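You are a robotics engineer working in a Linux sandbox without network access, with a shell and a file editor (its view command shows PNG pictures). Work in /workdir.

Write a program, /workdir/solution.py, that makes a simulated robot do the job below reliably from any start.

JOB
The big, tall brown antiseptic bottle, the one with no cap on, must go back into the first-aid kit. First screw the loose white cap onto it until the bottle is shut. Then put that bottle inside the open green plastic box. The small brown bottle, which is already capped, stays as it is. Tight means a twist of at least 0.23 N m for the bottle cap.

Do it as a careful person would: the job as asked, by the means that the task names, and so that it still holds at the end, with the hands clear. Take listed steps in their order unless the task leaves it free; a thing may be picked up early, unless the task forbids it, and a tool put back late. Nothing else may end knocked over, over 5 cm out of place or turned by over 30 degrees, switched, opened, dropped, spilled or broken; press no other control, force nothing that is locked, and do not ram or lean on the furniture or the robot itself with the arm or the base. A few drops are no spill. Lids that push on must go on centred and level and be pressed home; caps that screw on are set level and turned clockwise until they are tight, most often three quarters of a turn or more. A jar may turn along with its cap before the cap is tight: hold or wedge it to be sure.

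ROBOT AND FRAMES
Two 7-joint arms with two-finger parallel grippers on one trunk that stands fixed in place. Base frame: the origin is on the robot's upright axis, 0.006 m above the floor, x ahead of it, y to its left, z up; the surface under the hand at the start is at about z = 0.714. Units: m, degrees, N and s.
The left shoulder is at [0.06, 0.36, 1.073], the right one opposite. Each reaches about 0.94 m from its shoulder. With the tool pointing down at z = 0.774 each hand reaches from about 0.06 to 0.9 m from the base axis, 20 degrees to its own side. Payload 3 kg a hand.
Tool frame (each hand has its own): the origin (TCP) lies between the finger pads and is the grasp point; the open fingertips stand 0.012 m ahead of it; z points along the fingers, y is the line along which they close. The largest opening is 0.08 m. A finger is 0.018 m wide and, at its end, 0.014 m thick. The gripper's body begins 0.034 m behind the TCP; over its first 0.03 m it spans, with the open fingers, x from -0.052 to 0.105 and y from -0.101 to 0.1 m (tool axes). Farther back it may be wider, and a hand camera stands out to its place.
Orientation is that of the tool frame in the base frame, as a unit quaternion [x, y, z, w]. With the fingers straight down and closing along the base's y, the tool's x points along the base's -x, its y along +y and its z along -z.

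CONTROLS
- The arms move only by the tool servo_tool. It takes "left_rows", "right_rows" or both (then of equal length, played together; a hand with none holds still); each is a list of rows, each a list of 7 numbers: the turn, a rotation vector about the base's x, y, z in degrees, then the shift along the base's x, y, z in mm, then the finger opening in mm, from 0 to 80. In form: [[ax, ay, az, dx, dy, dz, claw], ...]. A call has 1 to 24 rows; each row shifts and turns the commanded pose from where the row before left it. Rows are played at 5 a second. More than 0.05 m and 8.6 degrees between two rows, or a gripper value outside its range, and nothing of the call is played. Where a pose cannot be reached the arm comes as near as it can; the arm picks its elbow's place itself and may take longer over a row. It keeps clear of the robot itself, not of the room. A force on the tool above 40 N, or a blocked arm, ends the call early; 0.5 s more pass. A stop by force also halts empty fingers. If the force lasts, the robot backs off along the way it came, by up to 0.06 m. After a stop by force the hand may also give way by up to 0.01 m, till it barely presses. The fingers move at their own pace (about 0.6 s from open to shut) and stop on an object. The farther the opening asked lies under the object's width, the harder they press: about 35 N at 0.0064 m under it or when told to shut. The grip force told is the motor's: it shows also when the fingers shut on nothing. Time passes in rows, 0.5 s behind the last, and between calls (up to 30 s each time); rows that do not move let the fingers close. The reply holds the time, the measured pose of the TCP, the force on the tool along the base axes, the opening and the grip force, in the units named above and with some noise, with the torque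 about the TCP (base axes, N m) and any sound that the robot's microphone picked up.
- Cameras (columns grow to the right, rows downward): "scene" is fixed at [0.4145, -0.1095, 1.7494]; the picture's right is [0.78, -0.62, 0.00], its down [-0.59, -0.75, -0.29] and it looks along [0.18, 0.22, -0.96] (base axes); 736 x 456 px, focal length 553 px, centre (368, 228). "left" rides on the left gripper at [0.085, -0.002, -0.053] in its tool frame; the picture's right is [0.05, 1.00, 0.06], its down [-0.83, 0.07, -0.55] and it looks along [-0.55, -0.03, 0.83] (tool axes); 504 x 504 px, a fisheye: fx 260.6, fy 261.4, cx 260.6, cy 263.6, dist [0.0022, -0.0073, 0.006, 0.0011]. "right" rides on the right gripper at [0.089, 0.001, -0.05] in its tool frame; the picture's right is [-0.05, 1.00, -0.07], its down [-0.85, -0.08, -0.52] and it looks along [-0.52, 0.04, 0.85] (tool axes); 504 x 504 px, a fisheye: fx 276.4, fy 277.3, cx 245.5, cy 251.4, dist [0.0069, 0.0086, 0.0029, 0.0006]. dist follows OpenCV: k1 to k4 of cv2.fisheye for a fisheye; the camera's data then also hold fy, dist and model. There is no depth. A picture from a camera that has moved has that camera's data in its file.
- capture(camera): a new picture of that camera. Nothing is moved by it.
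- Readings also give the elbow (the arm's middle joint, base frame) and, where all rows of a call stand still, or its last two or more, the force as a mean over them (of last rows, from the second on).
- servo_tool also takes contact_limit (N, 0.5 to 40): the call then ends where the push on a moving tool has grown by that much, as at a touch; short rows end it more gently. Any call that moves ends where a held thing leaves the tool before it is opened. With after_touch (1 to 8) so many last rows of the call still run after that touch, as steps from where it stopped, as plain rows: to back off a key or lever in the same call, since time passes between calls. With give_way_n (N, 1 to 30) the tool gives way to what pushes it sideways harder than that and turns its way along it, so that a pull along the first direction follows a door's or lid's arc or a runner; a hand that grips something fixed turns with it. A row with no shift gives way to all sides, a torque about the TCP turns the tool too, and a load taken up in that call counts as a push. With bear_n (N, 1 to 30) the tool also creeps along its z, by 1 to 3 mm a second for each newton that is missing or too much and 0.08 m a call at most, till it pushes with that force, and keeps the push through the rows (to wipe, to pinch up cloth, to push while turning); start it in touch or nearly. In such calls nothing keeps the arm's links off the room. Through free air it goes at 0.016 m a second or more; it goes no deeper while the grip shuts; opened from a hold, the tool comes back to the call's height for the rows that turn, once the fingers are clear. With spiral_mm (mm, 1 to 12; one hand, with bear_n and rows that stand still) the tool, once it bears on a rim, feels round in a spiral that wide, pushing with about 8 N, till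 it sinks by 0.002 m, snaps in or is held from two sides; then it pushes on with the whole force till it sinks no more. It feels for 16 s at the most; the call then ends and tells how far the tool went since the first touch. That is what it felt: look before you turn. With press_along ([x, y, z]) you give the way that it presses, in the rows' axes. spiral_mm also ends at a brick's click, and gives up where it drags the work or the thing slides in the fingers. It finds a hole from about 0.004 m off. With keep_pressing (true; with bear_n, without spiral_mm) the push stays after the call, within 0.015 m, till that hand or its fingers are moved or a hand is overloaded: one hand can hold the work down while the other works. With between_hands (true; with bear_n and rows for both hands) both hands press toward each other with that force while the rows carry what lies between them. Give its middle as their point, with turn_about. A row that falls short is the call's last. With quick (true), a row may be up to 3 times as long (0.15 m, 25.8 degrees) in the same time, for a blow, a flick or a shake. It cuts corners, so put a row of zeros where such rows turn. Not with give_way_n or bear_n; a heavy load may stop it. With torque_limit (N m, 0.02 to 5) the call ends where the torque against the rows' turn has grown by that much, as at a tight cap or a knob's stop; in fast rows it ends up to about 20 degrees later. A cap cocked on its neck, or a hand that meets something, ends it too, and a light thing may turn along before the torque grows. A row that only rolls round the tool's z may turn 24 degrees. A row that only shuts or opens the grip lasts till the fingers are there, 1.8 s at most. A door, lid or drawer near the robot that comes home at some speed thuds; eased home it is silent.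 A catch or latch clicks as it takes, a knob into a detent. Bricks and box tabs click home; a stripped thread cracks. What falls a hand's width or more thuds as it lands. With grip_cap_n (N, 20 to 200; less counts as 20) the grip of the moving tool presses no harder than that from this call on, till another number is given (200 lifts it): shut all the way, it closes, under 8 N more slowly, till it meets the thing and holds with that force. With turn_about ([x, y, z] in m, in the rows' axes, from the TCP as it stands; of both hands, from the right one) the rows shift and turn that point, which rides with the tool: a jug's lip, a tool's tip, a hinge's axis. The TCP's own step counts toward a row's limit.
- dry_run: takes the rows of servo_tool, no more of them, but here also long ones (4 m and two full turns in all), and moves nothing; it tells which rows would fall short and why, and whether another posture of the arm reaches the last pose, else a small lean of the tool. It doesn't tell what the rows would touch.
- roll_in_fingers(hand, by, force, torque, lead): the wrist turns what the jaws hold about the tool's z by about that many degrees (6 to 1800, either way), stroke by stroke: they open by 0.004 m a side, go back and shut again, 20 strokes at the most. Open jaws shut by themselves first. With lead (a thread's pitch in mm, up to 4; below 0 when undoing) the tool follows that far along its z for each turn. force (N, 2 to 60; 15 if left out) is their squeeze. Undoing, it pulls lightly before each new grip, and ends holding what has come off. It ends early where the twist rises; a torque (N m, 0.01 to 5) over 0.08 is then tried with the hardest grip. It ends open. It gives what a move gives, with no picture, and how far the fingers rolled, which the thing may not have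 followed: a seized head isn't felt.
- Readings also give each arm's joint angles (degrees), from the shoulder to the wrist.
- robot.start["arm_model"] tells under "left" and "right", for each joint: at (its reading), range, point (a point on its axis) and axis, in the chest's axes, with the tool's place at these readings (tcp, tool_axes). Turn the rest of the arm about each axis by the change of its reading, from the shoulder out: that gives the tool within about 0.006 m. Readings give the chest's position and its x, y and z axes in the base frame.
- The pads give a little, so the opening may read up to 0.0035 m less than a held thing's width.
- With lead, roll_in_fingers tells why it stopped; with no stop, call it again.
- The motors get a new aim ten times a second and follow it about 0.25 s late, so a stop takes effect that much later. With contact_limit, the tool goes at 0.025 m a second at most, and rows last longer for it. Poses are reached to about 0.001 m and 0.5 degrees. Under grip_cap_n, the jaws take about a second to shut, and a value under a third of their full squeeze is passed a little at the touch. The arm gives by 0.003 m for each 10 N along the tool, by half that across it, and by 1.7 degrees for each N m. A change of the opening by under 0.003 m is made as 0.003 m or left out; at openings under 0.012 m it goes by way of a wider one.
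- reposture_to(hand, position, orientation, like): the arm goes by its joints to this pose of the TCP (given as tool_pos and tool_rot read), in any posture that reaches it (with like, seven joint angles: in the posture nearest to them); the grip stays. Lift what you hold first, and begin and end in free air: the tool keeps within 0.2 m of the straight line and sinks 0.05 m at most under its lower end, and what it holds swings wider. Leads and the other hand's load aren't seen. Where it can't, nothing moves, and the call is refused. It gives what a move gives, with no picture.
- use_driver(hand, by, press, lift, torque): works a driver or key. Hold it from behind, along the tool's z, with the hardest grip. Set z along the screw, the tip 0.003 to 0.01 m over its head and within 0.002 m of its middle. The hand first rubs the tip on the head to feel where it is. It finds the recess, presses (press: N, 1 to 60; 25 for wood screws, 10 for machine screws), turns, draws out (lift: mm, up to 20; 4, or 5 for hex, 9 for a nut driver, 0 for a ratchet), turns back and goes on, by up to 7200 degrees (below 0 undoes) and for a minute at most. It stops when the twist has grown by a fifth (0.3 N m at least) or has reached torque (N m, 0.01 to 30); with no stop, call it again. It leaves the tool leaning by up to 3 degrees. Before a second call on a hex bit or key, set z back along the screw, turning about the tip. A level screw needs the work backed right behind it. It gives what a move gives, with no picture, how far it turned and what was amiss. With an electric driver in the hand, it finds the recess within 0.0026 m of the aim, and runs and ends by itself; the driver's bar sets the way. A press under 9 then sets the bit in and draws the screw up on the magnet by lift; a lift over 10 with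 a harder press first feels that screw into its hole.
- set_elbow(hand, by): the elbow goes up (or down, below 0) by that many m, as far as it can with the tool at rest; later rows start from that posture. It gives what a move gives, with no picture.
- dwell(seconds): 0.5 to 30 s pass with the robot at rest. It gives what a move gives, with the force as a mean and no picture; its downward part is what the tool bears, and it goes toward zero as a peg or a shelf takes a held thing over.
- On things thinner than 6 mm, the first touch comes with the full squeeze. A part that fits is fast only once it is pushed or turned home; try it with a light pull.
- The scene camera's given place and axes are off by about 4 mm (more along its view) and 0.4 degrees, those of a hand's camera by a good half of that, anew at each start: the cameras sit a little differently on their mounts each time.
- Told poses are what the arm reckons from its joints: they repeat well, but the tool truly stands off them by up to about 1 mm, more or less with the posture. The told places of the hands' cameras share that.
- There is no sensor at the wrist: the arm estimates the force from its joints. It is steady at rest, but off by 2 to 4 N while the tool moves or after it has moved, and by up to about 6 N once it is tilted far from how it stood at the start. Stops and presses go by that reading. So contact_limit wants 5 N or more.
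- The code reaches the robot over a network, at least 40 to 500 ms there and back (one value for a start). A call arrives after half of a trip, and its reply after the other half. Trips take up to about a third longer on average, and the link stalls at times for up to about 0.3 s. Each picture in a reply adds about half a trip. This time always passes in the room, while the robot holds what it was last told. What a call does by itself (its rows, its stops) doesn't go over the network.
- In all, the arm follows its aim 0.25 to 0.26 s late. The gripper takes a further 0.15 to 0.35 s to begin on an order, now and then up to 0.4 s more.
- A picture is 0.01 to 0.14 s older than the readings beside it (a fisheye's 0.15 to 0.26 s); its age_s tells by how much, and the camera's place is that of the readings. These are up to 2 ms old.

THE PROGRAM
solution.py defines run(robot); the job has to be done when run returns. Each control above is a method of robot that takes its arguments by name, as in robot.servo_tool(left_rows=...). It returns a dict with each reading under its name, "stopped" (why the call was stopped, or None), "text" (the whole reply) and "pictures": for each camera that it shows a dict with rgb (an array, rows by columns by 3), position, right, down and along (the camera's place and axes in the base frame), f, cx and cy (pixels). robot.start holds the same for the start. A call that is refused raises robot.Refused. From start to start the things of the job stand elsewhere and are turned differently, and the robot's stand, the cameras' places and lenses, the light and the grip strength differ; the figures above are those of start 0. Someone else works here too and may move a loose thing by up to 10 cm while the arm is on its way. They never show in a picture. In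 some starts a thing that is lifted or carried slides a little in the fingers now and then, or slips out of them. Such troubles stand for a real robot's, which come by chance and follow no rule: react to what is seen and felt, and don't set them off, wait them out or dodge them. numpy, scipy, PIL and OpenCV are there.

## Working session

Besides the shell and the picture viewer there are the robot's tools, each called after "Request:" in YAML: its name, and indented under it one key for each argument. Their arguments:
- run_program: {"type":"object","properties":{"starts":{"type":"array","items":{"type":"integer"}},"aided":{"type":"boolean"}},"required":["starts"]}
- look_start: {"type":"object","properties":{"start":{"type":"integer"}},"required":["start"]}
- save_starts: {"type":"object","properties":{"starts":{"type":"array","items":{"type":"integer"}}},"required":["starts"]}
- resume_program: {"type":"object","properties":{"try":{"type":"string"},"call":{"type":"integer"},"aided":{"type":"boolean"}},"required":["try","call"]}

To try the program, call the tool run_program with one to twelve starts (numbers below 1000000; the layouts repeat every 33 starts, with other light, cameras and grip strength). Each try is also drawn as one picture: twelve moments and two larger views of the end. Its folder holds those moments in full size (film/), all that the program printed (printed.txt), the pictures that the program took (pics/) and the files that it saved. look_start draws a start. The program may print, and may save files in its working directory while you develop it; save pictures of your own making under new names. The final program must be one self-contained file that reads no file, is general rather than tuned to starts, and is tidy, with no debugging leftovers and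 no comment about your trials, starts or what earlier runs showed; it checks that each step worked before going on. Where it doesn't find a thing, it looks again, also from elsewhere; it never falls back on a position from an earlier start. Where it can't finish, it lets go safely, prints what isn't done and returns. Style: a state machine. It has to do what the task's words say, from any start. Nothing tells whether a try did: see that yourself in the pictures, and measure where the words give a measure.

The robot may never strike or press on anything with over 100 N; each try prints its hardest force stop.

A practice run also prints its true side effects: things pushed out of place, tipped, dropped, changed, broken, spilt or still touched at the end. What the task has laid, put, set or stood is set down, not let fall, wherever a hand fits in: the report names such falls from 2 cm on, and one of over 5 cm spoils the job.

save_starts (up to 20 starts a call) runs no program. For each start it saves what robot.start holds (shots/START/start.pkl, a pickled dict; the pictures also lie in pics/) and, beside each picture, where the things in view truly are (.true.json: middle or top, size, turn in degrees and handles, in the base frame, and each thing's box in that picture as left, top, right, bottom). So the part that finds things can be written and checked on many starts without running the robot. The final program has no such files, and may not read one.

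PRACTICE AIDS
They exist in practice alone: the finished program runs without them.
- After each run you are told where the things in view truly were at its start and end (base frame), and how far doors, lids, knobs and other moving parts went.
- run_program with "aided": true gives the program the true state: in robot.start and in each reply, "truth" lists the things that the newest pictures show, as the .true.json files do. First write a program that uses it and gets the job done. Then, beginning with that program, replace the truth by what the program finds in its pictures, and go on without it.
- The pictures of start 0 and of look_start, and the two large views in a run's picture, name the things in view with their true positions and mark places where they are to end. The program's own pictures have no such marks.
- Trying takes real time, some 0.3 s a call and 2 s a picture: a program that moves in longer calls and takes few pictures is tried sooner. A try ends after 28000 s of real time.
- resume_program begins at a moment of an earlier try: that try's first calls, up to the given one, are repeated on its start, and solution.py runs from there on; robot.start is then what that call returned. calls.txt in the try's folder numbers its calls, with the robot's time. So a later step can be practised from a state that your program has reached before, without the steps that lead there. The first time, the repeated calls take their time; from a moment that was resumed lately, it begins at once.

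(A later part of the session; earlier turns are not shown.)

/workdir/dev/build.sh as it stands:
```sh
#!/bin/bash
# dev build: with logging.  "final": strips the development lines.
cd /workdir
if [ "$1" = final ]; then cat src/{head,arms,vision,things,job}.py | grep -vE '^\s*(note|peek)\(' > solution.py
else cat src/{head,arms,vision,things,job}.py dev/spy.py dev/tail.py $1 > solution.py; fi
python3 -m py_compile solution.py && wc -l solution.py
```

```bash
cd /workdir && cat src/job.py
```

```text
# ---------------------------------------------------------------- the job

TABLE_GUESS = 0.72          # only until the cameras have measured it
CLEAR = 0.23                # above the table: here a hand passes over everything, the other hand's hold included
ELBOW_ROOM = 0.19           # between the standing bottle and a hand that works down at the table
LOWEST = 0.0135             # of the TCP above the table, with the fingers straight down
LOWEST_LEANING = 0.017
SEATED_HEIGHT = 0.140       # of the cap's top when it rests on the thread
TIGHT = 0.23                # N m
CAP_FORCE = 25              # N: enough to turn the cap, and gentle on its thin wall
CARRY_LEAN = 40.0           # lengthens the reach toward the box
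TIPPING = 45.0              # the azimuth at which the left wrist leans freely both ways
LEFT_SHOULDER = np.array([0.06, 0.36, 1.073])
HULL = np.vstack([lattice([-0.05, 0.05], np.linspace(-0.1, 0.1, 5), [-0.034]).reshape(-1, 3), [0.105, 0, -0.034],
                  [0, 0.04, 0], [0, -0.04, 0]])

# Where pictures are taken. Lookouts: ahead of and outward from the resting poses. The others: swing, offset, height.
LOOKOUTS = ((0.0, 0.0), (-0.12, -0.1), (0.12, -0.05), (0.0, -0.17), (-0.1, 0.06))
CLOSE_ROUND = ((-40, 0.03, 0.10), (40, 0.03, 0.10), (0, 0.0, 0.075))
HIGH_ROUND = ((-70, 0.055, 0.16), (0, 0.055, 0.16), (70, 0.055, 0.16))


class Job:
    """The state machine. Each state is a method that returns the next state, or None at the end."""

    def __init__(self, robot):
        readings = dict(robot.start)
        self.robot, self.left, self.right = robot, Hand(robot, readings, "left"), Hand(robot, readings, "right")
        self.table, self.views, self.scenes = TABLE_GUESS, [], []
        self.box = self.bottle = self.cap = None
        self.work_spot = self.spare_spot = self.next_stand = self.mouth = self.cap_top = self.berth = None
        self.holding = self.shut = False

    def run(self):
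        state, visits = self.prepare, Counter()
        while state:
            visits[state] += 1
            print("state:", state.__name__)
            try:
                state = state() if visits[state] <= 12 or state == self.plan else self.give_up(f"{state.__name__} keeps failing")
            except self.robot.Refused as refusal:
                state = self.give_up(f"a call was refused ({refusal})")

    # ------------------------------------------------------------ looking

    def above(self, place, height):
        return np.array([place[0], place[1], self.table + height])

    def look(self, hand):
        hand.call("dwell", seconds=0.5)
        return View(self.robot.capture(camera=hand.name)["pictures"][hand.name], hand)

    def overview(self):
        """Takes pictures of the whole table, each time from other places."""
        ahead, outward = LOOKOUTS[len(self.scenes) % len(LOOKOUTS)]
        for hand in sorted((self.left, self.right), key=lambda hand: -abs(hand.pos[1])):
            lookout = hand.rest + heading(0) * ahead + heading(hand.mid_azimuth) * outward
            hand.travel(lookout, hand.mid_azimuth, over=self.table + CLEAR)
        self.views = [self.look(self.left), self.look(self.right), View(self.robot.capture(camera="scene")["pictures"]["scene"])]
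        self.scenes.append(self.views[-1])

    def search_area(self, beyond_box=-0.05):
        """The table from its near edge to about the box's middle."""
        near, far = 0.18, self.box.origin[0] + beyond_box
        return patch(np.array([(near + far) / 2, -0.08, self.table]), (far - near) / 2, 0.52, 0.004)

    def go_round(self, hand, near, stations):
        views = []
        for swing, offset, height in stations:
            azimuth = hand.mid_azimuth + swing
            hand.travel(near + heading(azimuth) * offset + UP * height, azimuth, over=self.table + CLEAR)
            views.append(self.look(hand))
        return views

    def spot(self, hand, disc, near):
        """Looks for a disc from a safe height and returns its middle, or None."""
        hand.travel(self.above(near, CLEAR), hand.mid_azimuth, over=self.table + CLEAR)
        seen = sight(self.look(hand), disc, near)
        if not seen:
            hand.move(self.above(near, CLEAR + 0.06) + heading(hand.mid_azimuth) * 0.06, (hand.mid_azimuth + 180) / 2)
            seen = sight(self.look(hand), disc, near)
        return seen.origin if seen else None

    def study(self, hand, disc, near):
        """Measures a level disc from three sides. Returns its middle, or None, and the pictures."""
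        views = self.go_round(hand, near, CLOSE_ROUND)
        thing = Thing(disc, near).search(views, 0.016, 0.018).fit(views, rise=0.02, scale=0.04)
        note('study', thing.origin, thing.scale, thing.support)
        return thing.origin if thing.support.min() > 0.5 and abs(thing.scale - 1) < 0.12 else None, views

    def measure_cap(self, near):
        """The loose cap near a place, or None. The cap in the box is the small bottle's."""
        near = self.above(near, CAP_HEIGHT / 2)
        cap = cap_pose(self.go_round(self.nearer_hand(near), near, HIGH_ROUND), near)
        return cap if cap and outside(self.box, cap.origin) > 0 else None

    def bottle_top(self):
        """The disc that tops the bottle now, its height and its width."""
        return (CAP_TOP, CAPPED_HEIGHT, CAP_WIDTH) if self.shut else (MOUTH, BOTTLE_HEIGHT, NECK_WIDTH)

    def measure_bottle(self, near):
        """The bottle that stands near a place, or None."""
        disc, height, _ = self.bottle_top()
        hand, top = self.nearer_hand(near), self.above(near, height)
        for _ in range(2):
            top = self.spot(hand, disc, top)
            if top is None:
                return None
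            exact, views = self.study(hand, disc, top)
            if exact is not None:
                foot, model = exact - UP * height, CAPPED if self.shut else BOTTLE
                turn = Thing(model, foot).search(views, 0, 0, range(0, 360, 4)).fit(views, turn=0.2, scale=0)
                note('bottle', foot, turn.yaw, turn.support)
                return Thing(model, foot, turn.axes)
        return None

    # ------------------------------------------------------------ moving

    def make_way(self, hand):
        (self.right if hand is self.left else self.left).park()
        return hand

    def nearer_hand(self, place):
        return self.make_way(self.left if place[1] > -0.1 else self.right)

    def approach(self, hand, grip):
        return hand.travel(*grip.backed(0.07).raised(0.01), over=self.table + CLEAR)

    def clears_box(self, pose):
        return outside(self.box, pose.pos + HULL @ pose.axes.T).min() > 0.005

    def choose_move(self, start, end, azimuths, turn):
        """The hand and its two poses for the easiest move that is in reach and clears the box, or None."""
        def strain(option):
            hand, *poses = option
            return sum(abs(pose.azimuth - hand.mid_azimuth) / 180 + pose.lean / 20 + 3 * apart(pose.pos, hand.rest) for pose in poses)

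        options = [(hand, Pose(start, hand.wrapped(azimuth), lean), Pose(end, hand.wrapped(azimuth + turn), lean))
                   for hand in (self.left, self.right) for azimuth in azimuths for lean in (0, 35)]
        for hand, grip, rest in sorted(options, key=strain):
            if self.clears_box(grip) and self.make_way(hand).reaches(grip.backed(0.07), grip, rest):
                return hand, grip, rest
        return None

    def fetch(self, thing, middle, width, sides, force):
        """Brings a thing to the spare spot; one that lies is turned so that it can be tipped up there."""
        turn = np.clip(wrap(TIPPING - bearing(thing.axis)), -120, 120) if thing.lying else 0
        azimuths = bearing(thing.axis) + np.arange(sides) * 360 / sides if thing.lying else range(0, 360, 45)
        move = self.choose_move(middle, self.above(self.spare_spot, LOWEST_LEANING), azimuths, turn)
        if move:
            hand, grip, rest = move
            passes_bottle = self.bottle.upright and apart(np.linspace(grip.pos, rest.pos), self.bottle.origin).min() < 0.15
            if self.approach(hand, grip) and hand.pick_up(grip, width, force):
                hand.set_down(rest if hand.carry(rest, 0.16 if passes_bottle else 0.03) else grip)
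                thing.origin = thing.origin + hand.let_go_at - grip.pos
        return bool(move)

    def release(self):
        """Ends the right hand's hold on the bottle."""
        hand = self.right
        hand.move(hand.goal + UP * 0.0015)
        hand.jaws(80)
        hand.move(hand.goal - hand.goal_axes[:, 2] * 0.08)
        hand.park()
        self.holding = False

    def stroke(self, height, turn, force):
        """Turns the cap clockwise by one stroke of the wrist. Returns the twist at its end, as both hands feel it."""
        hand, middle, grip = self.left, self.right.azimuth - 178, np.array([*self.cap_top[:2], height - 0.004])
        hand.claw = 34.0
        if norm(hand.goal - grip) > 0.005:
            hand.settle(grip, middle + turn / 2)
        hand.move(grip, middle + turn / 2)
        hand.jaws(0, force)
        hand.move(grip, middle - turn / 2, turn=5)
        loaded = hand.twist - self.right.twist
        hand.jaws(34)
        note('stroke', (loaded - hand.twist + self.right.twist) / 2, force, hand.width, hand.force, (hand.pos - grip) * 1000)
        return (loaded - hand.twist + self.right.twist) / 2

    # ------------------------------------------------------------ states that find things

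    def prepare(self):
        """Parks the hands and corrects each camera's place by where it sees its own pads."""
        for hand in sorted((self.left, self.right), key=lambda hand: -abs(hand.pos[1])):
            hand.park()
            view = View(self.look(hand).lens)
            pads = Thing(PADS, hand.pos, hand.axes).search([view], 0.008, 0.008).fit([view], 0.05, 0.005, 0.005, scale=0)
            if pads.support[0] > 0.7:
                hand.camera_offset = (hand.pos - pads.origin) @ hand.axes
            note('pads', hand.camera_offset, pads.support)
        return self.find_box

    def find_box(self):
        self.overview()
        for box in likely_boxes(self.views, patch(np.array([0.65, 0, self.table]), 0.39, 0.51, 0.015)):
            box.fit(self.views, rise=0.003, turn=0.2, scale=0.01, reach=0.012)
            note('box', box.origin, box.yaw, box.contrast, box.support)
            if box.support.max() > 0.45:
                self.box = box
                return self.plan
        return self.find_box

    def find_cap(self):
        area = self.search_area()
        if len(self.scenes) == 1:
            guesses = [guess.origin for guess in likely_caps(self.views, area)[:2]]
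        else:
            guesses = strayed_caps(self.views, self.scenes[-1].since(self.scenes[0]), area)
        for guess in guesses:
            note('cap guess', guess)
            self.cap = self.measure_cap(guess) if outside(self.box, guess) > 0 else None
            if self.cap:
                return self.plan
        self.overview()
        return self.find_cap

    def find_bottle(self):
        standing = likely_bottles(self.views, self.search_area(0.1 if self.shut else -0.05), CAPPED if self.shut else BOTTLE)[:2]
        fallen = []
        if len(self.scenes) > 1:
            fallen = [likely_fallen_bottle(self.views, self.scenes[-1].since(self.scenes[0]), self.search_area(0.1))]
        for guess in best_first(standing + fallen):
            note('bottle guess', guess.origin, guess.contrast, guess.axis)
            if guess.upright:
                self.bottle = self.measure_bottle(guess.origin)
            else:
                middle = guess.origin + guess.axis * BODY_MIDDLE
                self.bottle = fallen_bottle(self.go_round(self.nearer_hand(middle), middle, HIGH_ROUND), guess)
            if self.bottle:
                return self.plan
        self.overview()
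        return self.find_bottle

    def check_cap(self):
        """Looks for the loose cap where it was last, then all over the table."""
        if self.holding:
            self.release()
        self.cap = self.measure_cap(self.cap.origin)
        if not self.cap:
            self.overview()
        return self.plan

    def check_bottle(self):
        """Looks for the bottle where it was last, then all over the table."""
        if self.holding:
            self.release()
        self.bottle = self.measure_bottle(self.bottle.origin)
        if not self.bottle:
            self.overview()
        return self.plan

    def plan(self):
        """Chooses the next step by how the bottle and the cap were last seen."""
        if not self.cap:
            return self.find_cap
        if not self.bottle:
            return self.find_bottle
        if self.work_spot is None:
            return self.choose_spots
        foot = self.bottle.origin
        if self.shut and outside(self.box, foot + np.outer([0, CAPPED_HEIGHT], self.bottle.axis * [1, 1, 0])).max() < 0:
            return self.finish
        if self.bottle.lying:
            return self.raise_bottle if self.can_be_tipped(self.bottle) else self.fetch_bottle
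        if not self.shut and not self.cap_at_hand():
            return self.clear_cap
        if apart(foot, self.work_spot) > 0.03 or abs(wrap(self.bottle.yaw - 90, 180)) > 12:
            self.next_stand = self.work_spot
            return self.stand_bottle
        self.table = foot[2]
        return self.choose_berth if self.shut else self.hold_bottle

    def can_be_tipped(self, thing):
        return apart(thing.origin, self.spare_spot) < 0.08 and (not thing.lying or abs(wrap(bearing(thing.axis) - TIPPING)) < 50)

    def cap_at_hand(self):
        place = self.cap.origin
        return self.cap.upright and place[1] > self.work_spot[1] + 0.13 and self.clears_box(Pose(place, self.left.mid_azimuth))

    def choose_spots(self):
        """Chooses a bare spot in reach of both hands for the bottle, and a spare one beside it."""
        if self.bottle.upright:
            self.table = self.bottle.origin[2]
        wanted = self.above((0.45, np.clip(self.box.origin[1] - 0.17, -0.23, -0.08)), 0)
        self.work_spot = bare_table(self.views, wanted, self.bottle.origin)
        self.spare_spot = self.work_spot + heading(90) * 0.21
        note('spots', wanted, self.work_spot)
        return self.plan

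    # ------------------------------------------------------------ states that put right what has fallen

    def clear_cap(self):
        """Decides how to get at a cap that is not at hand: the bottle may have to stand aside first."""
        def has_room(place):
            return min(apart(place, self.cap.origin), apart(place, self.spare_spot)) > ELBOW_ROOM

        if has_room(self.bottle.origin):
            return self.tip_cap if self.can_be_tipped(self.cap) and not self.cap.upright else self.fetch_cap
        places = self.work_spot + np.outer(np.arange(0, 0.5, 0.02), heading(-90))
        self.next_stand = next(place for place in places if has_room(place + heading(90) * 0.01) and has_room(place - heading(90) * 0.01))
        return self.stand_bottle

    def fetch_cap(self):
        if not self.fetch(self.cap, self.cap.origin + UP * 0.005, CAP_WIDTH - 0.001, 4, CAP_FORCE):
            return self.give_up("the cap lies where no hand gets at it")
        return self.check_cap

    def tip_cap(self):
        """Tips the cap over its edge, from its top onto its side or from its side onto its rim."""
        hand = self.make_way(self.left)
        grip = Pose(self.above(self.cap.origin, LOWEST_LEANING), bearing(self.cap.axis) if self.cap.lying else TIPPING, -20)
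        rest = Pose(self.above(self.spare_spot, LOWEST_LEANING + 0.001), TIPPING, 50)
        if self.approach(hand, grip) and hand.pick_up(grip, CAP_WIDTH, CAP_FORCE):
            hand.set_down(rest if hand.carry(rest, 0.02) else grip)
            self.cap.origin = hand.let_go_at
        return self.check_cap

    def fetch_bottle(self):
        middle = self.bottle.origin + self.bottle.axis * BODY_MIDDLE + UP * 0.002
        if not self.fetch(self.bottle, middle, BODY_LENGTH, 2, 200):
            return self.give_up("the bottle lies where no hand gets at it")
        self.overview()
        return self.find_bottle

    def raise_bottle(self):
        """Takes the lying bottle by its top and swings it up about the edge of its foot."""
        hand, way = self.make_way(self.left), bearing(self.bottle.axis)
        _, height, width = self.bottle_top()
        edge = self.above(self.bottle.origin, 0)
        grip = Pose(edge + heading(way) * (height - 0.011) + UP * LOWEST_LEANING, way, -20)
        arm = (grip.pos - edge) @ grip.axes
        arc = [Pose(edge + attitude(way, lean) @ arm, way, lean) for lean in range(-5, 71, 15)]
        if self.approach(hand, grip) and hand.pick_up(grip, width):
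            hand.set_down(arc[-1] if all(hand.move(*pose.raised(0.002)) for pose in arc) else grip)
        return self.check_bottle

    # ------------------------------------------------------------ states that do the job

    def stand_bottle(self):
        """Stands the bottle on its next place with a narrow side toward the right hand."""
        disc, height, width = self.bottle_top()
        top, yaw = self.bottle.origin + UP * height, self.bottle.yaw
        move = self.choose_move(top - UP * 0.009, self.above(self.next_stand, height - 0.009), (yaw, yaw + 180), wrap(90 - yaw, 180))
        if not move:
            return self.give_up("the bottle is out of reach")
        hand, grip, rest = move
        self.approach(hand, grip)
        seen = sight(self.look(hand), disc, top)
        unmoved = apart(seen.origin, top) < 0.005 if seen else grip.lean > 0
        if unmoved and hand.pick_up(grip, width):
            arrived = hand.carry(rest, 0.025)
            peek(hand)
            hand.set_down(rest if arrived else grip)
            self.bottle.origin = hand.let_go_at
        return self.check_bottle

    def hold_bottle(self):
        """The right hand takes the bottle's body from the side, its camera underneath, while the left one watches."""
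        hand, foot = self.right, self.bottle.origin
        azimuth = 270 + wrap(self.bottle.yaw - 90, 180)
        grip = Pose(foot + heading(azimuth) * 0.014 + UP * 0.078, azimuth, -60)
        self.make_way(self.left).travel(self.above(foot, CLEAR), self.left.mid_azimuth, over=self.table + CLEAR)
        hand.move(*grip.backed(0.07).raised(0.1))
        hand.move(*grip.backed(0.07))
        seen = sight(self.look(self.left), MOUTH, foot + UP * BOTTLE_HEIGHT)
        if not seen or apart(seen.origin, foot) > 0.006 or not hand.pick_up(grip, BODY_WIDTH):
            hand.park()
            return self.check_bottle
        hand.move(*grip.raised(0.002))
        hand.move(*grip.raised(-0.0015))
        hand.taken_at, self.holding = None, True
        return self.measure_mouth

    def measure_mouth(self):
        self.mouth, _ = self.study(self.left, MOUTH, self.above(self.bottle.origin, BOTTLE_HEIGHT))
        return self.check_bottle if self.mouth is None else self.pick_cap

    def pick_cap(self):
        hand = self.left
        top = self.spot(hand, CAP_TOP, self.above(self.cap.origin, CAP_HEIGHT))
        if top is None:
            return self.check_cap
        self.cap.origin = top - UP * CAP_HEIGHT / 2
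        self.cap_top = self.study(hand, CAP_TOP, top)[0] if self.cap_at_hand() else None
        if self.cap_top is None:
            return self.check_cap
        grip = Pose(self.cap_top + UP * (LOWEST - CAP_HEIGHT), hand.mid_azimuth)
        hand.claw = 50.0
        hand.settle(*grip)
        if not hand.pick_up(grip, CAP_WIDTH, CAP_FORCE):
            return self.check_cap
        hand.taken_at = Pose(hand.pos, hand.azimuth)
        return self.seat_cap

    def seat_cap(self):
        """Lowers the cap over the neck. The fingers open only once it has gone down over it."""
        hand, grip = self.left, self.left.taken_at
        seat = grip._replace(pos=self.mouth + UP * (SEATED_HEIGHT - BOTTLE_HEIGHT) + (grip.pos - self.cap_top) * [0, 1, 1])
        hover = seat.raised(0.055)
        if (hand.move([*grip.pos[:2], hover.pos[2]], step=0.025) and hand.move(*hover, step=0.025)
                and hand.settle(*seat.raised(0.032), within=0.0003)):
            unslid = hand.pos + UP * (CAP_HEIGHT / 2 - LOWEST)
            slid = (unslid - Thing(CAP, unslid - UP * 0.007).search([self.look(hand)], 0, 0.009, step=0.001).origin)[2]
            level = seat.pos[2] + (slid if slid > 0.004 else 0)
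            hand.move(*seat.raised(-0.001), step=0.002, contact_limit=6)
            note('seat', (hand.pos - seat.pos) * 1000, hand.force, slid * 1000)
            if hand.pos[2] > level + 0.004 and hand.width > 0.008:
                hand.press(10, spiral_mm=3)
                note('spiral', (hand.pos - seat.pos) * 1000, hand.force)
            peek(hand)
            if hand.pos[2] < level + 0.007 or hand.width < 0.008:
                hand.let_go()
                return self.check_seat
            hand.move(*hover, step=0.01)
        hand.set_down(grip)
        self.cap.origin = hand.let_go_at
        return self.check_seat if apart(self.cap.origin, self.mouth) < 0.02 else self.check_cap

    def check_seat(self):
        for _ in range(2):
            self.cap_top, _ = self.study(self.left, CAP_TOP, self.mouth + UP * (SEATED_HEIGHT - BOTTLE_HEIGHT))
            if self.cap_top is not None:
                note('on neck', (self.cap_top - self.mouth) * 1000)
                return self.screw_cap
        self.cap.origin = self.mouth
        return self.check_cap

    def screw_cap(self):
        """Turns the cap stroke by stroke, gripping harder once it resists, until two strokes end on a tight twist."""
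        lowest, twists = self.mouth[2] + CAPPED_HEIGHT - BOTTLE_HEIGHT, np.zeros(0)
        while len(twists) < 14 and np.sum(twists > TIGHT + 0.04) < 2:
            height = max(self.cap_top[2] - 0.0005 * len(twists), lowest)
            force = CAP_FORCE + min(10, 4 * int(np.sum(twists > 0.17)))
            twists = np.append(twists, self.stroke(height, 64 - len(twists), force))
        self.left.let_go()
        print(f"The cap took a twist of {twists.max():.2f} N m.")
        return self.check_shut if twists.max() > TIGHT else self.check_seat

    def check_shut(self):
        """A cap that is tight but stands high is cocked on its thread: it is turned back and screwed on anew."""
        top, _ = self.study(self.left, CAP_TOP, self.cap_top)
        if top is None:
            return self.check_seat
        note('shut', (top - self.mouth) * 1000)
        self.shut = top[2] - self.mouth[2] < CAPPED_HEIGHT - BOTTLE_HEIGHT + 0.0018
        if self.shut:
            self.release()
            return self.choose_berth
        for _ in range(3):
            self.stroke(top[2], -60, CAP_FORCE + 15)
        self.left.let_go()
        return self.check_seat

    def choose_berth(self):
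        """Looks into the box for a bare part of its floor."""
        hand, azimuth = self.make_way(self.left), bearing(self.box.origin - LEFT_SHOULDER)
        lookout = self.above(self.box.origin, 0.21) - heading(azimuth) * 0.1 + heading(azimuth + 90) * 0.03
        hand.travel(lookout, azimuth, CARRY_LEAN, over=self.table + CLEAR)
        view = self.look(hand)
        box = sight_box(view, self.above(self.box.origin, 0), self.box.axes)
        if not box:
            return self.find_box
        self.box, self.berth = box, bare_floor(view, box)
        note('berth', (self.berth - box.origin) @ box.axes)
        return self.pick_bottle

    def pick_bottle(self):
        """Takes the bottle by its cap, so that it will stand lengthwise in the box."""
        hand, top = self.left, self.above(self.bottle.origin, CAPPED_HEIGHT)
        azimuth = 90 + wrap(self.bottle.yaw - self.box.yaw + bearing(self.berth - LEFT_SHOULDER) - 90, 180)
        self.approach(hand, Pose(top, azimuth, CARRY_LEAN).backed(0.01))
        seen = sight(self.look(hand), CAP_TOP, top)
        if seen and apart(seen.origin, top) < 0.008 and hand.pick_up(Pose(seen.origin - UP * 0.01, azimuth, CARRY_LEAN), CAP_WIDTH):
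            return self.stow_bottle
        return self.check_bottle

    def stow_bottle(self):
        hand, grip = self.left, self.left.taken_at
        rest = Pose(self.berth + UP * (grip.pos[2] - self.table - 0.003), bearing(self.berth - LEFT_SHOULDER), CARRY_LEAN)
        arrived = hand.carry(rest, BOX_HEIGHT + 0.028)
        box = sight_box(self.look(hand), self.box.origin, self.box.axes) if arrived else None
        if box and apart(box.origin, self.box.origin) < 0.012:
            hand.set_down(rest)
            return self.check_stowed
        hand.set_down(grip)
        self.bottle.origin = hand.let_go_at
        return self.check_bottle

    def check_stowed(self):
        hand = self.left
        hand.move(hand.goal + UP * 0.03)
        seen = sight(self.look(hand), CAP_TOP, self.berth + UP * CAPPED_HEIGHT)
        hand.move(hand.goal - heading(hand.azimuth) * 0.1 + UP * 0.05)
        if seen and apart(seen.origin, self.berth) < 0.03:
            return self.finish
        self.overview()
        return self.find_bottle

    def finish(self):
        self.left.park()
        self.right.park()
        print("Done: the bottle is shut and in the box.")

    def give_up(self, reason):
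        print(f"Stopped, as {reason}. Not done:", "" if self.shut else "the bottle is not shut;", "the bottle is not seen in the box.")
        try:
            for hand in (self.left, self.right):
                if hand.taken_at:
                    hand.set_down(hand.taken_at)
            if self.holding:
                self.left.let_go()
                self.release()
            self.left.park()
            self.right.park()
        except self.robot.Refused as refusal:
            print("The hands could not be cleared:", refusal)


def run(robot):
    Job(robot).run()
```

```bash
cd /workdir && cat dev/spy.py dev/tail.py dev/sn.py; dev/build.sh; cat dev/off.py
```

```text
import pickle, time
class Spy:
    """Development wrapper: logs every call and keeps every picture with its readings."""
    def __init__(s, robot):
        s.r = robot; s.start = robot.start; s.Refused = robot.Refused; s.last = dict(robot.start); s.n = 0; s.k = 0; s.tag = ''
        s.log = open('log.txt', 'w')
    def __getattr__(s, name):
        def f(**k):
            r = getattr(s.r, name)(**k); s.k += 1
            s.last.update({a: b for a, b in r.items() if a != 'pictures'})
            if name == 'dry_run': print(s.k, 'dry', list(k), r['text'][:300].replace('\n', ' '), file=s.log, flush=True)
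            elif name == 'capture':
                s.n += 1; pickle.dump({**s.last, **r}, open(f"snap{s.n:02d}_{k['camera']}_{s.tag}.pkl", 'wb'))
                T = [(t['name'][:3], t['centre'], t['yaw'], t['tilt']) for t in r.get('truth', []) if t['name'] == 'bottle cap' and t['centre'][0] < .66 or t['name'] == 'antiseptic bottle' and t['size'][2] > .12]
                print(s.k, 'capture', s.n, k['camera'], s.tag, T, file=s.log, flush=True)
            else:
                h = k.get('hand') or ('left' if 'left_rows' in k else 'right'); l = s.last; o = 'left' if h == 'right' else 'right'
                extra = [x[:150] for x in r['text'].split('\n') if not x.startswith(('t:', 'left_', 'right_', 'chest', 'left joints', 'right joints'))]
                print(s.k, l['t'], name[:5], h[0], {a[:7]: b for a, b in k.items() if np.isscalar(b) and a != 'hand'}, l[h + '_tool_pos'], 'F', l[h + '_wrist_force'], 'Tz', l[h + '_torque'][2], l[o + '_torque'][2], 'w', l[h + '_gripper_width'], l[h + '_grip_force'], 'q', [int(x) for x in l[h + '_joint angles']], extra or '', file=s.log, flush=True)
            return r
        return f


def note(*a):
    t = ' '.join(x if isinstance(x, str) else str(np.round(np.array(x, float), 4).tolist()) for x in a)
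    print('   ##', t, file=SPY.log, flush=True)


def peek(hand):
    SPY.capture(camera=hand.name)


_print = print
def print(*a, **k):
    if 'file' in k: return _print(*a, **k)
    _print('==', *a, file=SPY.log, flush=True)
    if a[0] == 'state:': SPY.tag = a[1]
    else: _print(*a)


def run(robot):
    global SPY
    SPY = Spy(robot)
    Job(SPY).run()
import pickle,sys,glob,numpy as np
from PIL import Image, ImageDraw
# usage: sn.py out cols scale snapfiles...
out,cols,scale=sys.argv[1],int(sys.argv[2]),float(sys.argv[3]);ims=[]
for f in sys.argv[4:]:
    d=pickle.load(open(f,'rb'))
    for c,p in d['pictures'].items():
        im=Image.fromarray(np.asarray(p['rgb'],np.uint8));im=im.resize((int(im.width*scale),int(im.height*scale)),Image.LANCZOS)
        ImageDraw.Draw(im).text((3,3),f.replace('runs/','')[:-4],fill=(255,255,0));ims.append(im)
w=max(i.width for i in ims);h=max(i.height for i in ims);rows=(len(ims)+cols-1)//cols
M=Image.new('RGB',(w*cols,h*rows))
for k,i in enumerate(ims):M.paste(i,(k%cols*w,k//cols*h))
M.save(out)
1161 solution.py
import pickle,glob,sys,time,types
exec(open('/workdir/src/head.py').read()+open('/workdir/src/vision.py').read()+open('/workdir/src/things.py').read())
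note=lambda *a:None
np.set_printoptions(precision=1,suppress=True,linewidth=200)
def load(f,mounts=None):
    d=pickle.load(open(f,'rb'));(c,p),=d['pictures'].items();h=None
    if c!='scene': h=types.SimpleNamespace(camera_offset=mounts[c] if mounts else np.zeros(3),pos=np.array(d[c+'_tool_pos']),axes=Rotation.from_quat(d[c+'_tool_rot']).as_matrix(),width=d[c+'_gripper_width'])
    v=View(p,h);v.d=d;v.file=f;v.T={}
    for t in d.get('truth',[]):
        k='b' if t['name']=='antiseptic bottle' and t['size'][2]>.12 else 'x' if t['name']=='first-aid box' else 'c' if t['name']=='bottle cap' and not(t['tilt']>80 and t['centre'][0]>.66) else None
        if k: t['foot']=np.array([*t['centre'][:2],t['foot_top_z'][0]]);t['top']=np.array([*t['centre'][:2],t['foot_top_z'][1]]);v.T[k]=t
    return v
def snaps(run,pat,mounts=None): return [load(f,mounts) for f in sorted(glob.glob(f'{run}/snap*{pat}.pkl'))]
def draw(v,things,size=300,pad=1.25):
    P=np.vstack([o[0] for t in things for o in t.outlines(v)]+[t.origin for t in things]);u,w,_=v.project(P);c=((u.max()+u.min())/2,(w.max()+w.min())/2);h=max(np.ptp(u),np.ptp(w))/2*pad+4;k=size/2/h
    M=np.float32([[k,0,size/2-k*c[0]],[0,k,size/2-k*c[1]]]);im=cv2.warpAffine((255*(np.asarray(v.lens['rgb'])/255)**.7).astype(np.uint8),M,(size,size),flags=cv2.INTER_CUBIC)
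    for a,b,s in zip(u,w,v.sees(P)): cv2.circle(im,(int(round(k*(a-c[0])+size/2)),int(round(k*(b-c[1])+size/2))),1,(0,255,255) if s else (255,0,255),-1)
    return im
def sheet(ims,cols,out='/tmp/a.png'):
    ims=list(ims)+[ims[0]*0]*(-len(ims)%cols);cv2.imwrite(out,np.vstack([np.hstack(ims[i:i+cols]) for i in range(0,len(ims),cols)])[...,::-1])
RUNS=sorted(glob.glob('/workdir/runs/012_*'))

def offsets(run):
    m={}
    for c in('left','right'):
        v=load(sorted(glob.glob(f'{run}/snap*_{c}_*.pkl'))[0]);v.hand=None
        t=Thing(PADS,v.tool_pos,v.tool_axes).search([v],.008,.008).fit([v],rise=.05,turn=.005,tilt=.005,scale=0);m[c]=(v.tool_pos-t.origin)@v.tool_axes
    return m
import json
def start_views(s):
    d=pickle.load(open(f'/workdir/shots/{s}/start.pkl','rb'));V=[];T={}
    for c,p in d['pictures'].items():
        h=None
        if c!='scene':
            h=types.SimpleNamespace(camera_offset=np.zeros(3),pos=np.array(d[c+'_tool_pos']),axes=Rotation.from_quat(d[c+'_tool_rot']).as_matrix(),width=.08);v=View(p)
            h.camera_offset=(h.pos-Thing(PADS,h.pos,h.axes).search([v],.008,.008).fit([v],rise=.05,scale=0).origin)@h.axes
        V.append(View(p,h))
    for f in glob.glob(f'/workdir/shots/{s}/pics/*.true.json'):
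        J=json.load(open(f));J=J if isinstance(J,list) else J.get('things',J)
        for t in J:
            k='b' if t['name']=='antiseptic bottle' and t['size'][2]>.12 else 'x' if t['name']=='first-aid box' else 'c' if t['name']=='bottle cap' and t['tilt']<45 else None
            if k: t['foot']=np.array([*t['centre'][:2],t['foot_top_z'][0]]);t['top']=np.array([*t['centre'][:2],t['foot_top_z'][1]]);T[k]=t
    return V,T
def surveys(starts=range(33)):
    for run in RUNS:
        V=snaps(run,'survey',offsets(run));T={}
        for v in V: T.update(v.T)
        yield run[-3:],V,T
    for s in starts: yield (s,*start_views(s))

import re
def stations(kind):
    for run in sorted(glob.glob('/workdir/runs/01[56]_*')):
        m=None
        tags=sorted({re.search(r'_([cb][a-z]+\d)_(\d+)_study',f).groups() for f in glob.glob(run+f'/snap*_{kind}*_study.pkl')})
        for tag,yaw in tags:
            m=m or offsets(run)
            S={k:[load(f,m) for f in sorted(glob.glob(f'{run}/snap*_{tag}_{yaw}_{k}.pkl'),key=lambda f:int(re.search(r'snap(\d+)',f)[1]))] for k in('over','spot','study')}
            A=sum(S.values(),[]);bx=[v.T['x'] for v in [load(f) for f in glob.glob(run+'/snap0[1-5]_*')] if 'x' in v.T][0]
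            T=[t for v in A for t in v.d['truth'] if (t['name']=='bottle cap' and t['centre'][0]<bx['centre'][0]-.11 if tag[0]=='c' else t['name']=='antiseptic bottle' and t['size'][2]>.12)]
            yield types.SimpleNamespace(name=run[-4:]+tag,run=run,m=m,yaw=int(yaw),t=T[0] if T else None,box=bx,table=bx['foot'][2]-.0005,**S)
def crop(v,p,r,size=120,cue=None):
    u,w,_=v.project(np.array(p));k=size/2/(r/v.pixel(np.array(p)))
    im=np.asarray(v.lens['rgb'],np.uint8)
    if cue is not None:
        m=v.tone@np.float32(cue);m=m-np.median(m[max(0,int(w)-40):int(w)+40,max(0,int(u)-40):int(u)+40]);im=np.dstack([np.clip(128+m*250,0,255).astype(np.uint8)]*3)
    return cv2.warpAffine(im,np.float32([[k,0,size/2-k*u],[0,k,size/2-k*w]]),(size,size),flags=cv2.INTER_CUBIC)
```

Request:
run_program:
  starts: [2000,2001,2009]

```text
start 2000: the program ran to its end; ended at 340 s after 201 calls; force stops 0; side effects: none; picture: runs/017_start2000/film.png
truly, at the start (base frame, m): antiseptic bottle middle [0.372, 0.102, 0.795], turned 57.0 degrees; first-aid box middle [0.785, 0.086, 0.766], turned -86.0 degrees; tablet strip middle [0.664, 0.194, 0.732], turned 8.0 degrees; tape spool middle [0.722, 0.221, 0.743], turned -86.0 degrees; bottle cap middle [0.514, 0.118, 0.739], turned -40.0 degrees; eye drop carton middle [0.762, 0.217, 0.743], turned -88.0 degrees
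truly, at the end (base frame, m): antiseptic bottle middle [0.79, 0.12, 0.798], turned 2.0 degrees; first-aid box middle [0.785, 0.086, 0.766], turned -86.0 degrees; bottle cap middle [0.79, 0.12, 0.857], turned -130.0 degrees; tablet strip middle [0.664, 0.194, 0.732], turned 8.0 degrees; tape spool middle [0.722, 0.221, 0.743], turned -86.0 degrees; eye drop carton middle [0.762, 0.217, 0.743], turned -88.0 degrees; short tablet strip middle [0.72, 0.139, 0.747], turned 93.0 degrees; bottle cap middle [0.701, 0.123, 0.744], turned 4.0 degrees; cotton wool wad middle [0.741, 0.166, 0.738]
The cap took a twist of 0.37 N m.
Done: the bottle is shut and in the box.

start 2001: the program ran to its end; ended at 361 s after 234 calls; force stops 0; side effects: none; picture: runs/017_start2001/film.png
truly, at the start (base frame, m): antiseptic bottle middle [0.604, -0.004, 0.784], turned 77.0 degrees; first-aid box middle [0.776, 0.162, 0.755], turned -83.0 degrees; bottle cap middle [0.506, 0.179, 0.728], turned -65.0 degrees; tablet strip middle [0.704, 0.031, 0.731], turned -82.0 degrees; plaster pack middle [0.694, 0.03, 0.723], turned -83.0 degrees; tablet strip middle [0.649, 0.264, 0.721], turned 11.0 degrees; tube cap middle [0.777, -0.011, 0.729], turned 13.0 degrees; tape spool middle [0.706, 0.293, 0.731], turned -83.0 degrees; bottle cap middle [0.689, 0.195, 0.733], turned 7.0 degrees; short tablet strip middle [0.708, 0.212, 0.736], turned 97.0 degrees; ointment tube middle [0.769, 0.027, 0.724], turned 13.0 degrees; cotton wool wad middle [0.728, 0.245, 0.727]; eye drop carton middle [0.746, 0.292, 0.732], turned -85.0 degrees; antiseptic bottle middle [0.695, 0.152, 0.733], turned 7.0 degrees; cut tablet strip middle [0.723, 0.185, 0.723], turned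 -83.0 degrees; crepe bandage middle [0.819, 0.042, 0.74]
truly, at the end (base frame, m): antiseptic bottle middle [0.777, 0.196, 0.787], turned 7.0 degrees; first-aid box middle [0.776, 0.162, 0.755], turned -83.0 degrees; bottle cap middle [0.777, 0.196, 0.846], turned -147.0 degrees; tablet strip middle [0.649, 0.264, 0.721], turned 11.0 degrees; tape spool middle [0.706, 0.293, 0.731], turned -83.0 degrees; bottle cap middle [0.689, 0.195, 0.733], turned 7.0 degrees; short tablet strip middle [0.708, 0.212, 0.736], turned 97.0 degrees; cotton wool wad middle [0.728, 0.245, 0.727]; eye drop carton middle [0.746, 0.292, 0.732], turned -85.0 degrees; antiseptic bottle middle [0.695, 0.152, 0.733], turned 7.0 degrees; cut tablet strip middle [0.723, 0.185, 0.723], turned -83.0 degrees
The cap took a twist of 0.48 N m.
Done: the bottle is shut and in the box.

start 2009: the program ran to its end; ended at 374 s after 208 calls; force stops 0; side effects: none; picture: runs/017_start2009/film.png
truly, at the start (base frame, m): antiseptic bottle middle [0.45, -0.289, 0.795], turned 113.0 degrees; first-aid box middle [0.847, -0.026, 0.766], turned -92.0 degrees; bottle cap middle [0.596, 0.026, 0.74], turned -106.0 degrees; tablet strip middle [0.738, 0.095, 0.732], turned 2.0 degrees; bottle cap middle [0.767, 0.021, 0.744], turned -2.0 degrees; antiseptic bottle middle [0.765, -0.022, 0.745], turned -2.0 degrees; plaster pack middle [0.704, -0.137, 0.734], turned -121.0 degrees; short tablet strip middle [0.788, 0.034, 0.748], turned 88.0 degrees; tablet strip middle [0.712, -0.143, 0.742], turned -121.0 degrees; tape spool middle [0.798, 0.116, 0.741], turned 88.0 degrees; cut tablet strip middle [0.799, 0.006, 0.735], turned -92.0 degrees; cotton wool wad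 middle [0.814, 0.066, 0.738]
truly, at the end (base frame, m): antiseptic bottle middle [0.855, 0.009, 0.798], turned -4.0 degrees; first-aid box middle [0.847, -0.026, 0.766], turned -92.0 degrees
The cap took a twist of 0.47 N m.
Done: the bottle is shut and in the box.
```

```bash
cd /workdir && for s in 2000 2001 2009; do echo "--- $s"; grep -E '^(==|   ##)' runs/017_start$s/log.txt | cut -c1-200; done
```

```text
--- 2000
== state: prepare
   ## pads [-0.0021, 0.0001, 0.0029] [1.0]
   ## pads [0.0024, -0.0017, -0.0051] [0.9783]
== state: find_box
   ## box [0.7858, 0.0905, 0.7255] 1.6942 5.7362 [0.4453, 0.5581, 0.6667]
== state: plan
== state: find_cap
   ## cap guess [0.515, 0.123, 0.7465]
   ## cap pose [0.5144, 0.1185, 0.7405] [0.0, 0.0, 1.0] [1.0, 0.9667, 1.0] -0.082 [0.6667, 0.6667, 0.6889, 0.6889, 0.7167, 0.7167, 0.9889, 0.9889]
== state: plan
== state: find_bottle
   ## bottle guess [0.372, 0.1, 0.726] 4.9122 [0.0, 0.0, 1.0]
   ## study [0.3727, 0.102, 0.8615] 1.0019 [1.0, 1.0, 1.0]
   ## bottle [0.3727, 0.102, 0.73] 55.3206 [1.0, 0.9808, 0.8942]
== state: plan
== state: choose_spots
   ## spots [0.45, -0.08, 0.73] [0.45, -0.08, 0.73]
== state: plan
== state: stand_bottle
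== state: check_bottle
   ## study [0.45, -0.0799, 0.8615] 0.9961 [1.0, 1.0, 1.0]
   ## bottle [0.45, -0.0799, 0.73] 90.7565 [0.934, 0.9615, 1.0]
== state: plan
== state: hold_bottle
== state: measure_mouth
   ## study [0.4519, -0.0795, 0.862] 0.9779 [1.0, 1.0, 0.9792]
== state: pick_cap
   ## study [0.5144, 0.1181, 0.7504] 1.0052 [1.0, 1.0, 1.0]
== state: seat_cap
   ## seat [-0.0724, -0.7827, -1.3308] [-2.9, -2.5, -1.0] 4.0
== state: check_seat
   ## study [0.4516, -0.0802, 0.8694] 1.0079 [1.0, 1.0, 0.9583]
   ## on neck [-0.2692, -0.7275, 7.3472]
== state: screw_cap
   ## stroke -0.01 25.0 0.0336 [-0.8, -2.1, -0.2] [0.3968, -0.0701, -0.1568]
   ## stroke 0.04 25.0 0.0344 [-1.9, -2.2, -0.1] [-0.0032, 0.1299, -0.3568]
   ## stroke 0.025 25.0 0.0336 [-1.3, -1.7, 1.0] [-0.0032, -0.4701, -0.4568]
   ## stroke -0.075 25.0 0.0336 [0.1, -2.1, -0.6] [0.1968, 0.5299, -0.4568]
   ## stroke 0.0 25.0 0.0344 [-2.2, -2.4, -1.5] [-0.2032, 0.1299, -0.0568]
   ## stroke 0.3 25.0 0.0344 [-1.4, 0.7, -0.7] [0.5968, -0.0701, -0.6096]
   ## stroke 0.37 29.0 0.0342 [0.0, -0.5, -2.2] [0.1968, -0.2701, -0.7096]
== The cap took a twist of 0.37 N m.
== state: check_shut
   ## study [0.4495, -0.0793, 0.8659] 1.0018 [1.0, 0.9792, 0.9375]
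   ## shut [-2.3236, 0.2046, 3.94]
== state: choose_berth
   ## box [0.7855, 0.0872, 0.73] 3.5516 [0.8542] 0.9993
   ## berth [0.006, 0.034, 0.003]
== state: pick_bottle
== state: stow_bottle
   ## box [0.7866, 0.0865, 0.73] 3.7831 [0.8372] 0.9973
== state: check_stowed
== state: finish
== Done: the bottle is shut and in the box.
--- 2001
== state: prepare
   ## pads [0.0035, -0.0008, -0.0032] [1.0]
   ## pads [0.0012, -0.0031, 0.0019] [0.9783]
== state: find_box
   ## box [0.7842, 0.1584, 0.7116] 8.6612 5.5341 [0.3125, 0.2143, 0.8974]
== state: plan
== state: find_cap
   ## cap guess [0.508, 0.179, 0.7375]
   ## cap pose [0.5063, 0.1789, 0.7293] [0.0, 0.0, 1.0] [0.9833, 0.7667, 1.0] -0.0922 [0.6444, 0.6444, 0.6611, 0.6611, 0.6944, 0.6944, 0.9167, 0.9167]
== state: plan
== state: find_bottle
   ## bottle guess [0.605, -0.004, 0.717] 4.1355 [0.0, 0.0, 1.0]
   ## study [0.6044, -0.0039, 0.8497] 0.9595 [1.0, 1.0, 1.0]
   ## bottle [0.6044, -0.0039, 0.7182] 77.6643 [0.8868, 0.8462, 1.0]
== state: plan
== state: choose_spots
   ## spots [0.45, -0.08, 0.7182] [0.45, -0.08, 0.7182]
== state: plan
== state: stand_bottle
== state: check_bottle
   ## study [0.5876, -0.0124, 0.8495] 0.9628 [1.0, 1.0, 1.0]
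   ## bottle [0.5876, -0.0124, 0.718] 77.9241 [0.8868, 0.8365, 1.0]
== state: plan
== state: stand_bottle
== state: check_bottle
   ## study [0.4494, -0.0804, 0.8494] 0.9648 [1.0, 1.0, 1.0]
   ## bottle [0.4494, -0.0804, 0.7179] 89.226 [0.8208, 0.9135, 1.0]
== state: plan
== state: hold_bottle
== state: measure_mouth
   ## study [0.4492, -0.0804, 0.8492] 0.9517 [1.0, 1.0, 0.9792]
== state: pick_cap
   ## study [0.5059, 0.1789, 0.7387] 1.0142 [1.0, 1.0, 1.0]
== state: seat_cap
   ## seat [0.1745, 0.4939, -0.4215] [-1.2, 1.2, 5.1] 3.0
== state: check_seat
   ## study [0.4493, -0.0802, 0.8577] 1.0176 [1.0, 0.9583, 1.0]
   ## on neck [0.0253, 0.1584, 8.4312]
== state: screw_cap
   ## stroke 0.02 25.0 0.0335 [-0.3, 0.7, 1.7] [0.0492, 0.1219, -0.8561]
   ## stroke 0.025 25.0 0.0335 [-0.8, 0.0, -0.2] [-0.6508, 0.4219, -0.5561]
   ## stroke 0.0 25.0 0.0335 [0.7, -1.8, 0.3] [-0.2508, 0.1219, -0.9561]
   ## stroke 0.01 25.0 0.0335 [-0.1, -0.5, 0.9] [-0.6508, 0.4219, -0.5561]
   ## stroke 0.05 25.0 0.0343 [-0.2, 0.2, 0.1] [0.0492, 0.5219, -1.0561]
   ## stroke 0.475 25.0 0.0343 [0.7, -0.2, 0.0] [-0.2508, 0.6219, -0.2561]
   ## stroke 0.39 29.0 0.0343 [0.8, -0.2, 1.4] [0.0492, 0.7219, -0.8561]
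== The cap took a twist of 0.48 N m.
== state: check_shut
   ## study [0.4493, -0.0804, 0.8534] 1.0196 [1.0, 0.9583, 1.0]
   ## shut [0.0454, 0.0142, 4.1877]
== state: choose_berth
   ## box [0.7773, 0.1621, 0.7179] 7.1965 [0.9375] 0.9979
   ## berth [0.004, 0.0339, 0.003]
== state: pick_bottle
== state: stow_bottle
   ## box [0.778, 0.1614, 0.7179] 7.1335 [0.8571] 0.9981
== state: check_stowed
== state: finish
== Done: the bottle is shut and in the box.
--- 2009
== state: prepare
   ## pads [-0.0021, -0.0009, 0.0017] [1.0]
   ## pads [-0.0008, 0.0027, -0.001] [1.0]
== state: find_box
   ## box [0.8445, -0.0276, 0.725] -2.0124 5.2968 [0.6803, 0.6911, 0.6875]
== state: plan
== state: find_cap
   ## cap guess [0.592, 0.024, 0.7465]
   ## cap pose [0.5962, 0.0258, 0.7404] [0.0, 0.0, 1.0] [0.85, 0.95, 0.9833] -0.0838 [0.6167, 0.6167, 0.6389, 0.6389, 0.65, 0.65, 0.9278, 0.9278]
== state: plan
== state: find_bottle
   ## bottle guess [0.45, -0.291, 0.726] 4.3494 [0.0, 0.0, 1.0]
   ## study [0.4505, -0.2893, 0.861] 0.9841 [1.0, 1.0, 1.0]
   ## bottle [0.4505, -0.2893, 0.7295] 116.5193 [0.9615, 1.0, 1.0]
== state: plan
== state: choose_spots
   ## spots [0.45, -0.1976, 0.7295] [0.45, -0.1976, 0.7295]
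== state: plan
== state: stand_bottle
== state: check_bottle
   ## study [0.4504, -0.1973, 0.8605] 0.9849 [1.0, 1.0, 1.0]
   ## bottle [0.4504, -0.1973, 0.729] 87.1217 [0.8846, 0.9245, 1.0]
== state: plan
== state: hold_bottle
== state: measure_mouth
   ## study [0.4507, -0.1977, 0.8607] 0.9711 [1.0, 1.0, 1.0]
== state: pick_cap
   ## study [0.5963, 0.0258, 0.7499] 1.0061 [1.0, 1.0, 1.0]
== state: seat_cap
   ## seat [-0.1639, -0.1445, -1.1298] [0.9, -0.4, -0.2] 4.0
== state: check_seat
   ## study [0.4507, -0.198, 0.8683] 1.0081 [0.9792, 0.9583, 0.8958]
   ## on neck [0.0296, -0.3792, 7.551]
== state: screw_cap
   ## stroke 0.015 25.0 0.0335 [-0.3, -0.9, 0.5] [-0.0935, 0.1455, -0.1937]
   ## stroke -0.0 25.0 0.0337 [-0.9, 0.4, -0.3] [-0.4935, 0.1455, -0.0937]
   ## stroke -0.05 25.0 0.0335 [-0.4, 0.3, -0.7] [0.2065, 0.0455, -0.0937]
   ## stroke 0.045 25.0 0.0345 [-0.6, 0.7, 0.6] [0.0065, -0.0545, -0.2937]
   ## stroke -0.04 25.0 0.0337 [-1.3, -1.1, 1.1] [-0.3935, 0.4455, -0.4937]
   ## stroke 0.12 25.0 0.0344 [-1.3, 0.1, 0.0] [-0.0935, -0.0545, -0.4937]
   ## stroke 0.24 25.0 0.0335 [0.1, 0.1, -0.5] [-0.1935, 0.3455, -0.9426]
   ## stroke 0.31 29.0 0.0345 [-0.5, 0.3, 0.9] [0.1065, 0.6455, -0.1426]
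   ## stroke 0.475 33.0 0.0345 [-0.6, 1.0, -1.0] [-0.1935, 0.6455, -0.2426]
== The cap took a twist of 0.47 N m.
== state: check_shut
   ## study [0.45, -0.1987, 0.8643] 1.0077 [0.9583, 0.875, 0.9167]
   ## shut [-0.6452, -1.0268, 3.5827]
== state: choose_berth
   ## box [0.8473, -0.0254, 0.729] -2.0662 [0.8958] 0.9988
   ## berth [0.006, 0.034, 0.003]
== state: pick_bottle
== state: stow_bottle
   ## box [0.8486, -0.0257, 0.729] -1.9782 [0.8571] 0.997
== state: check_stowed
== state: finish
== Done: the bottle is shut and in the box.
```

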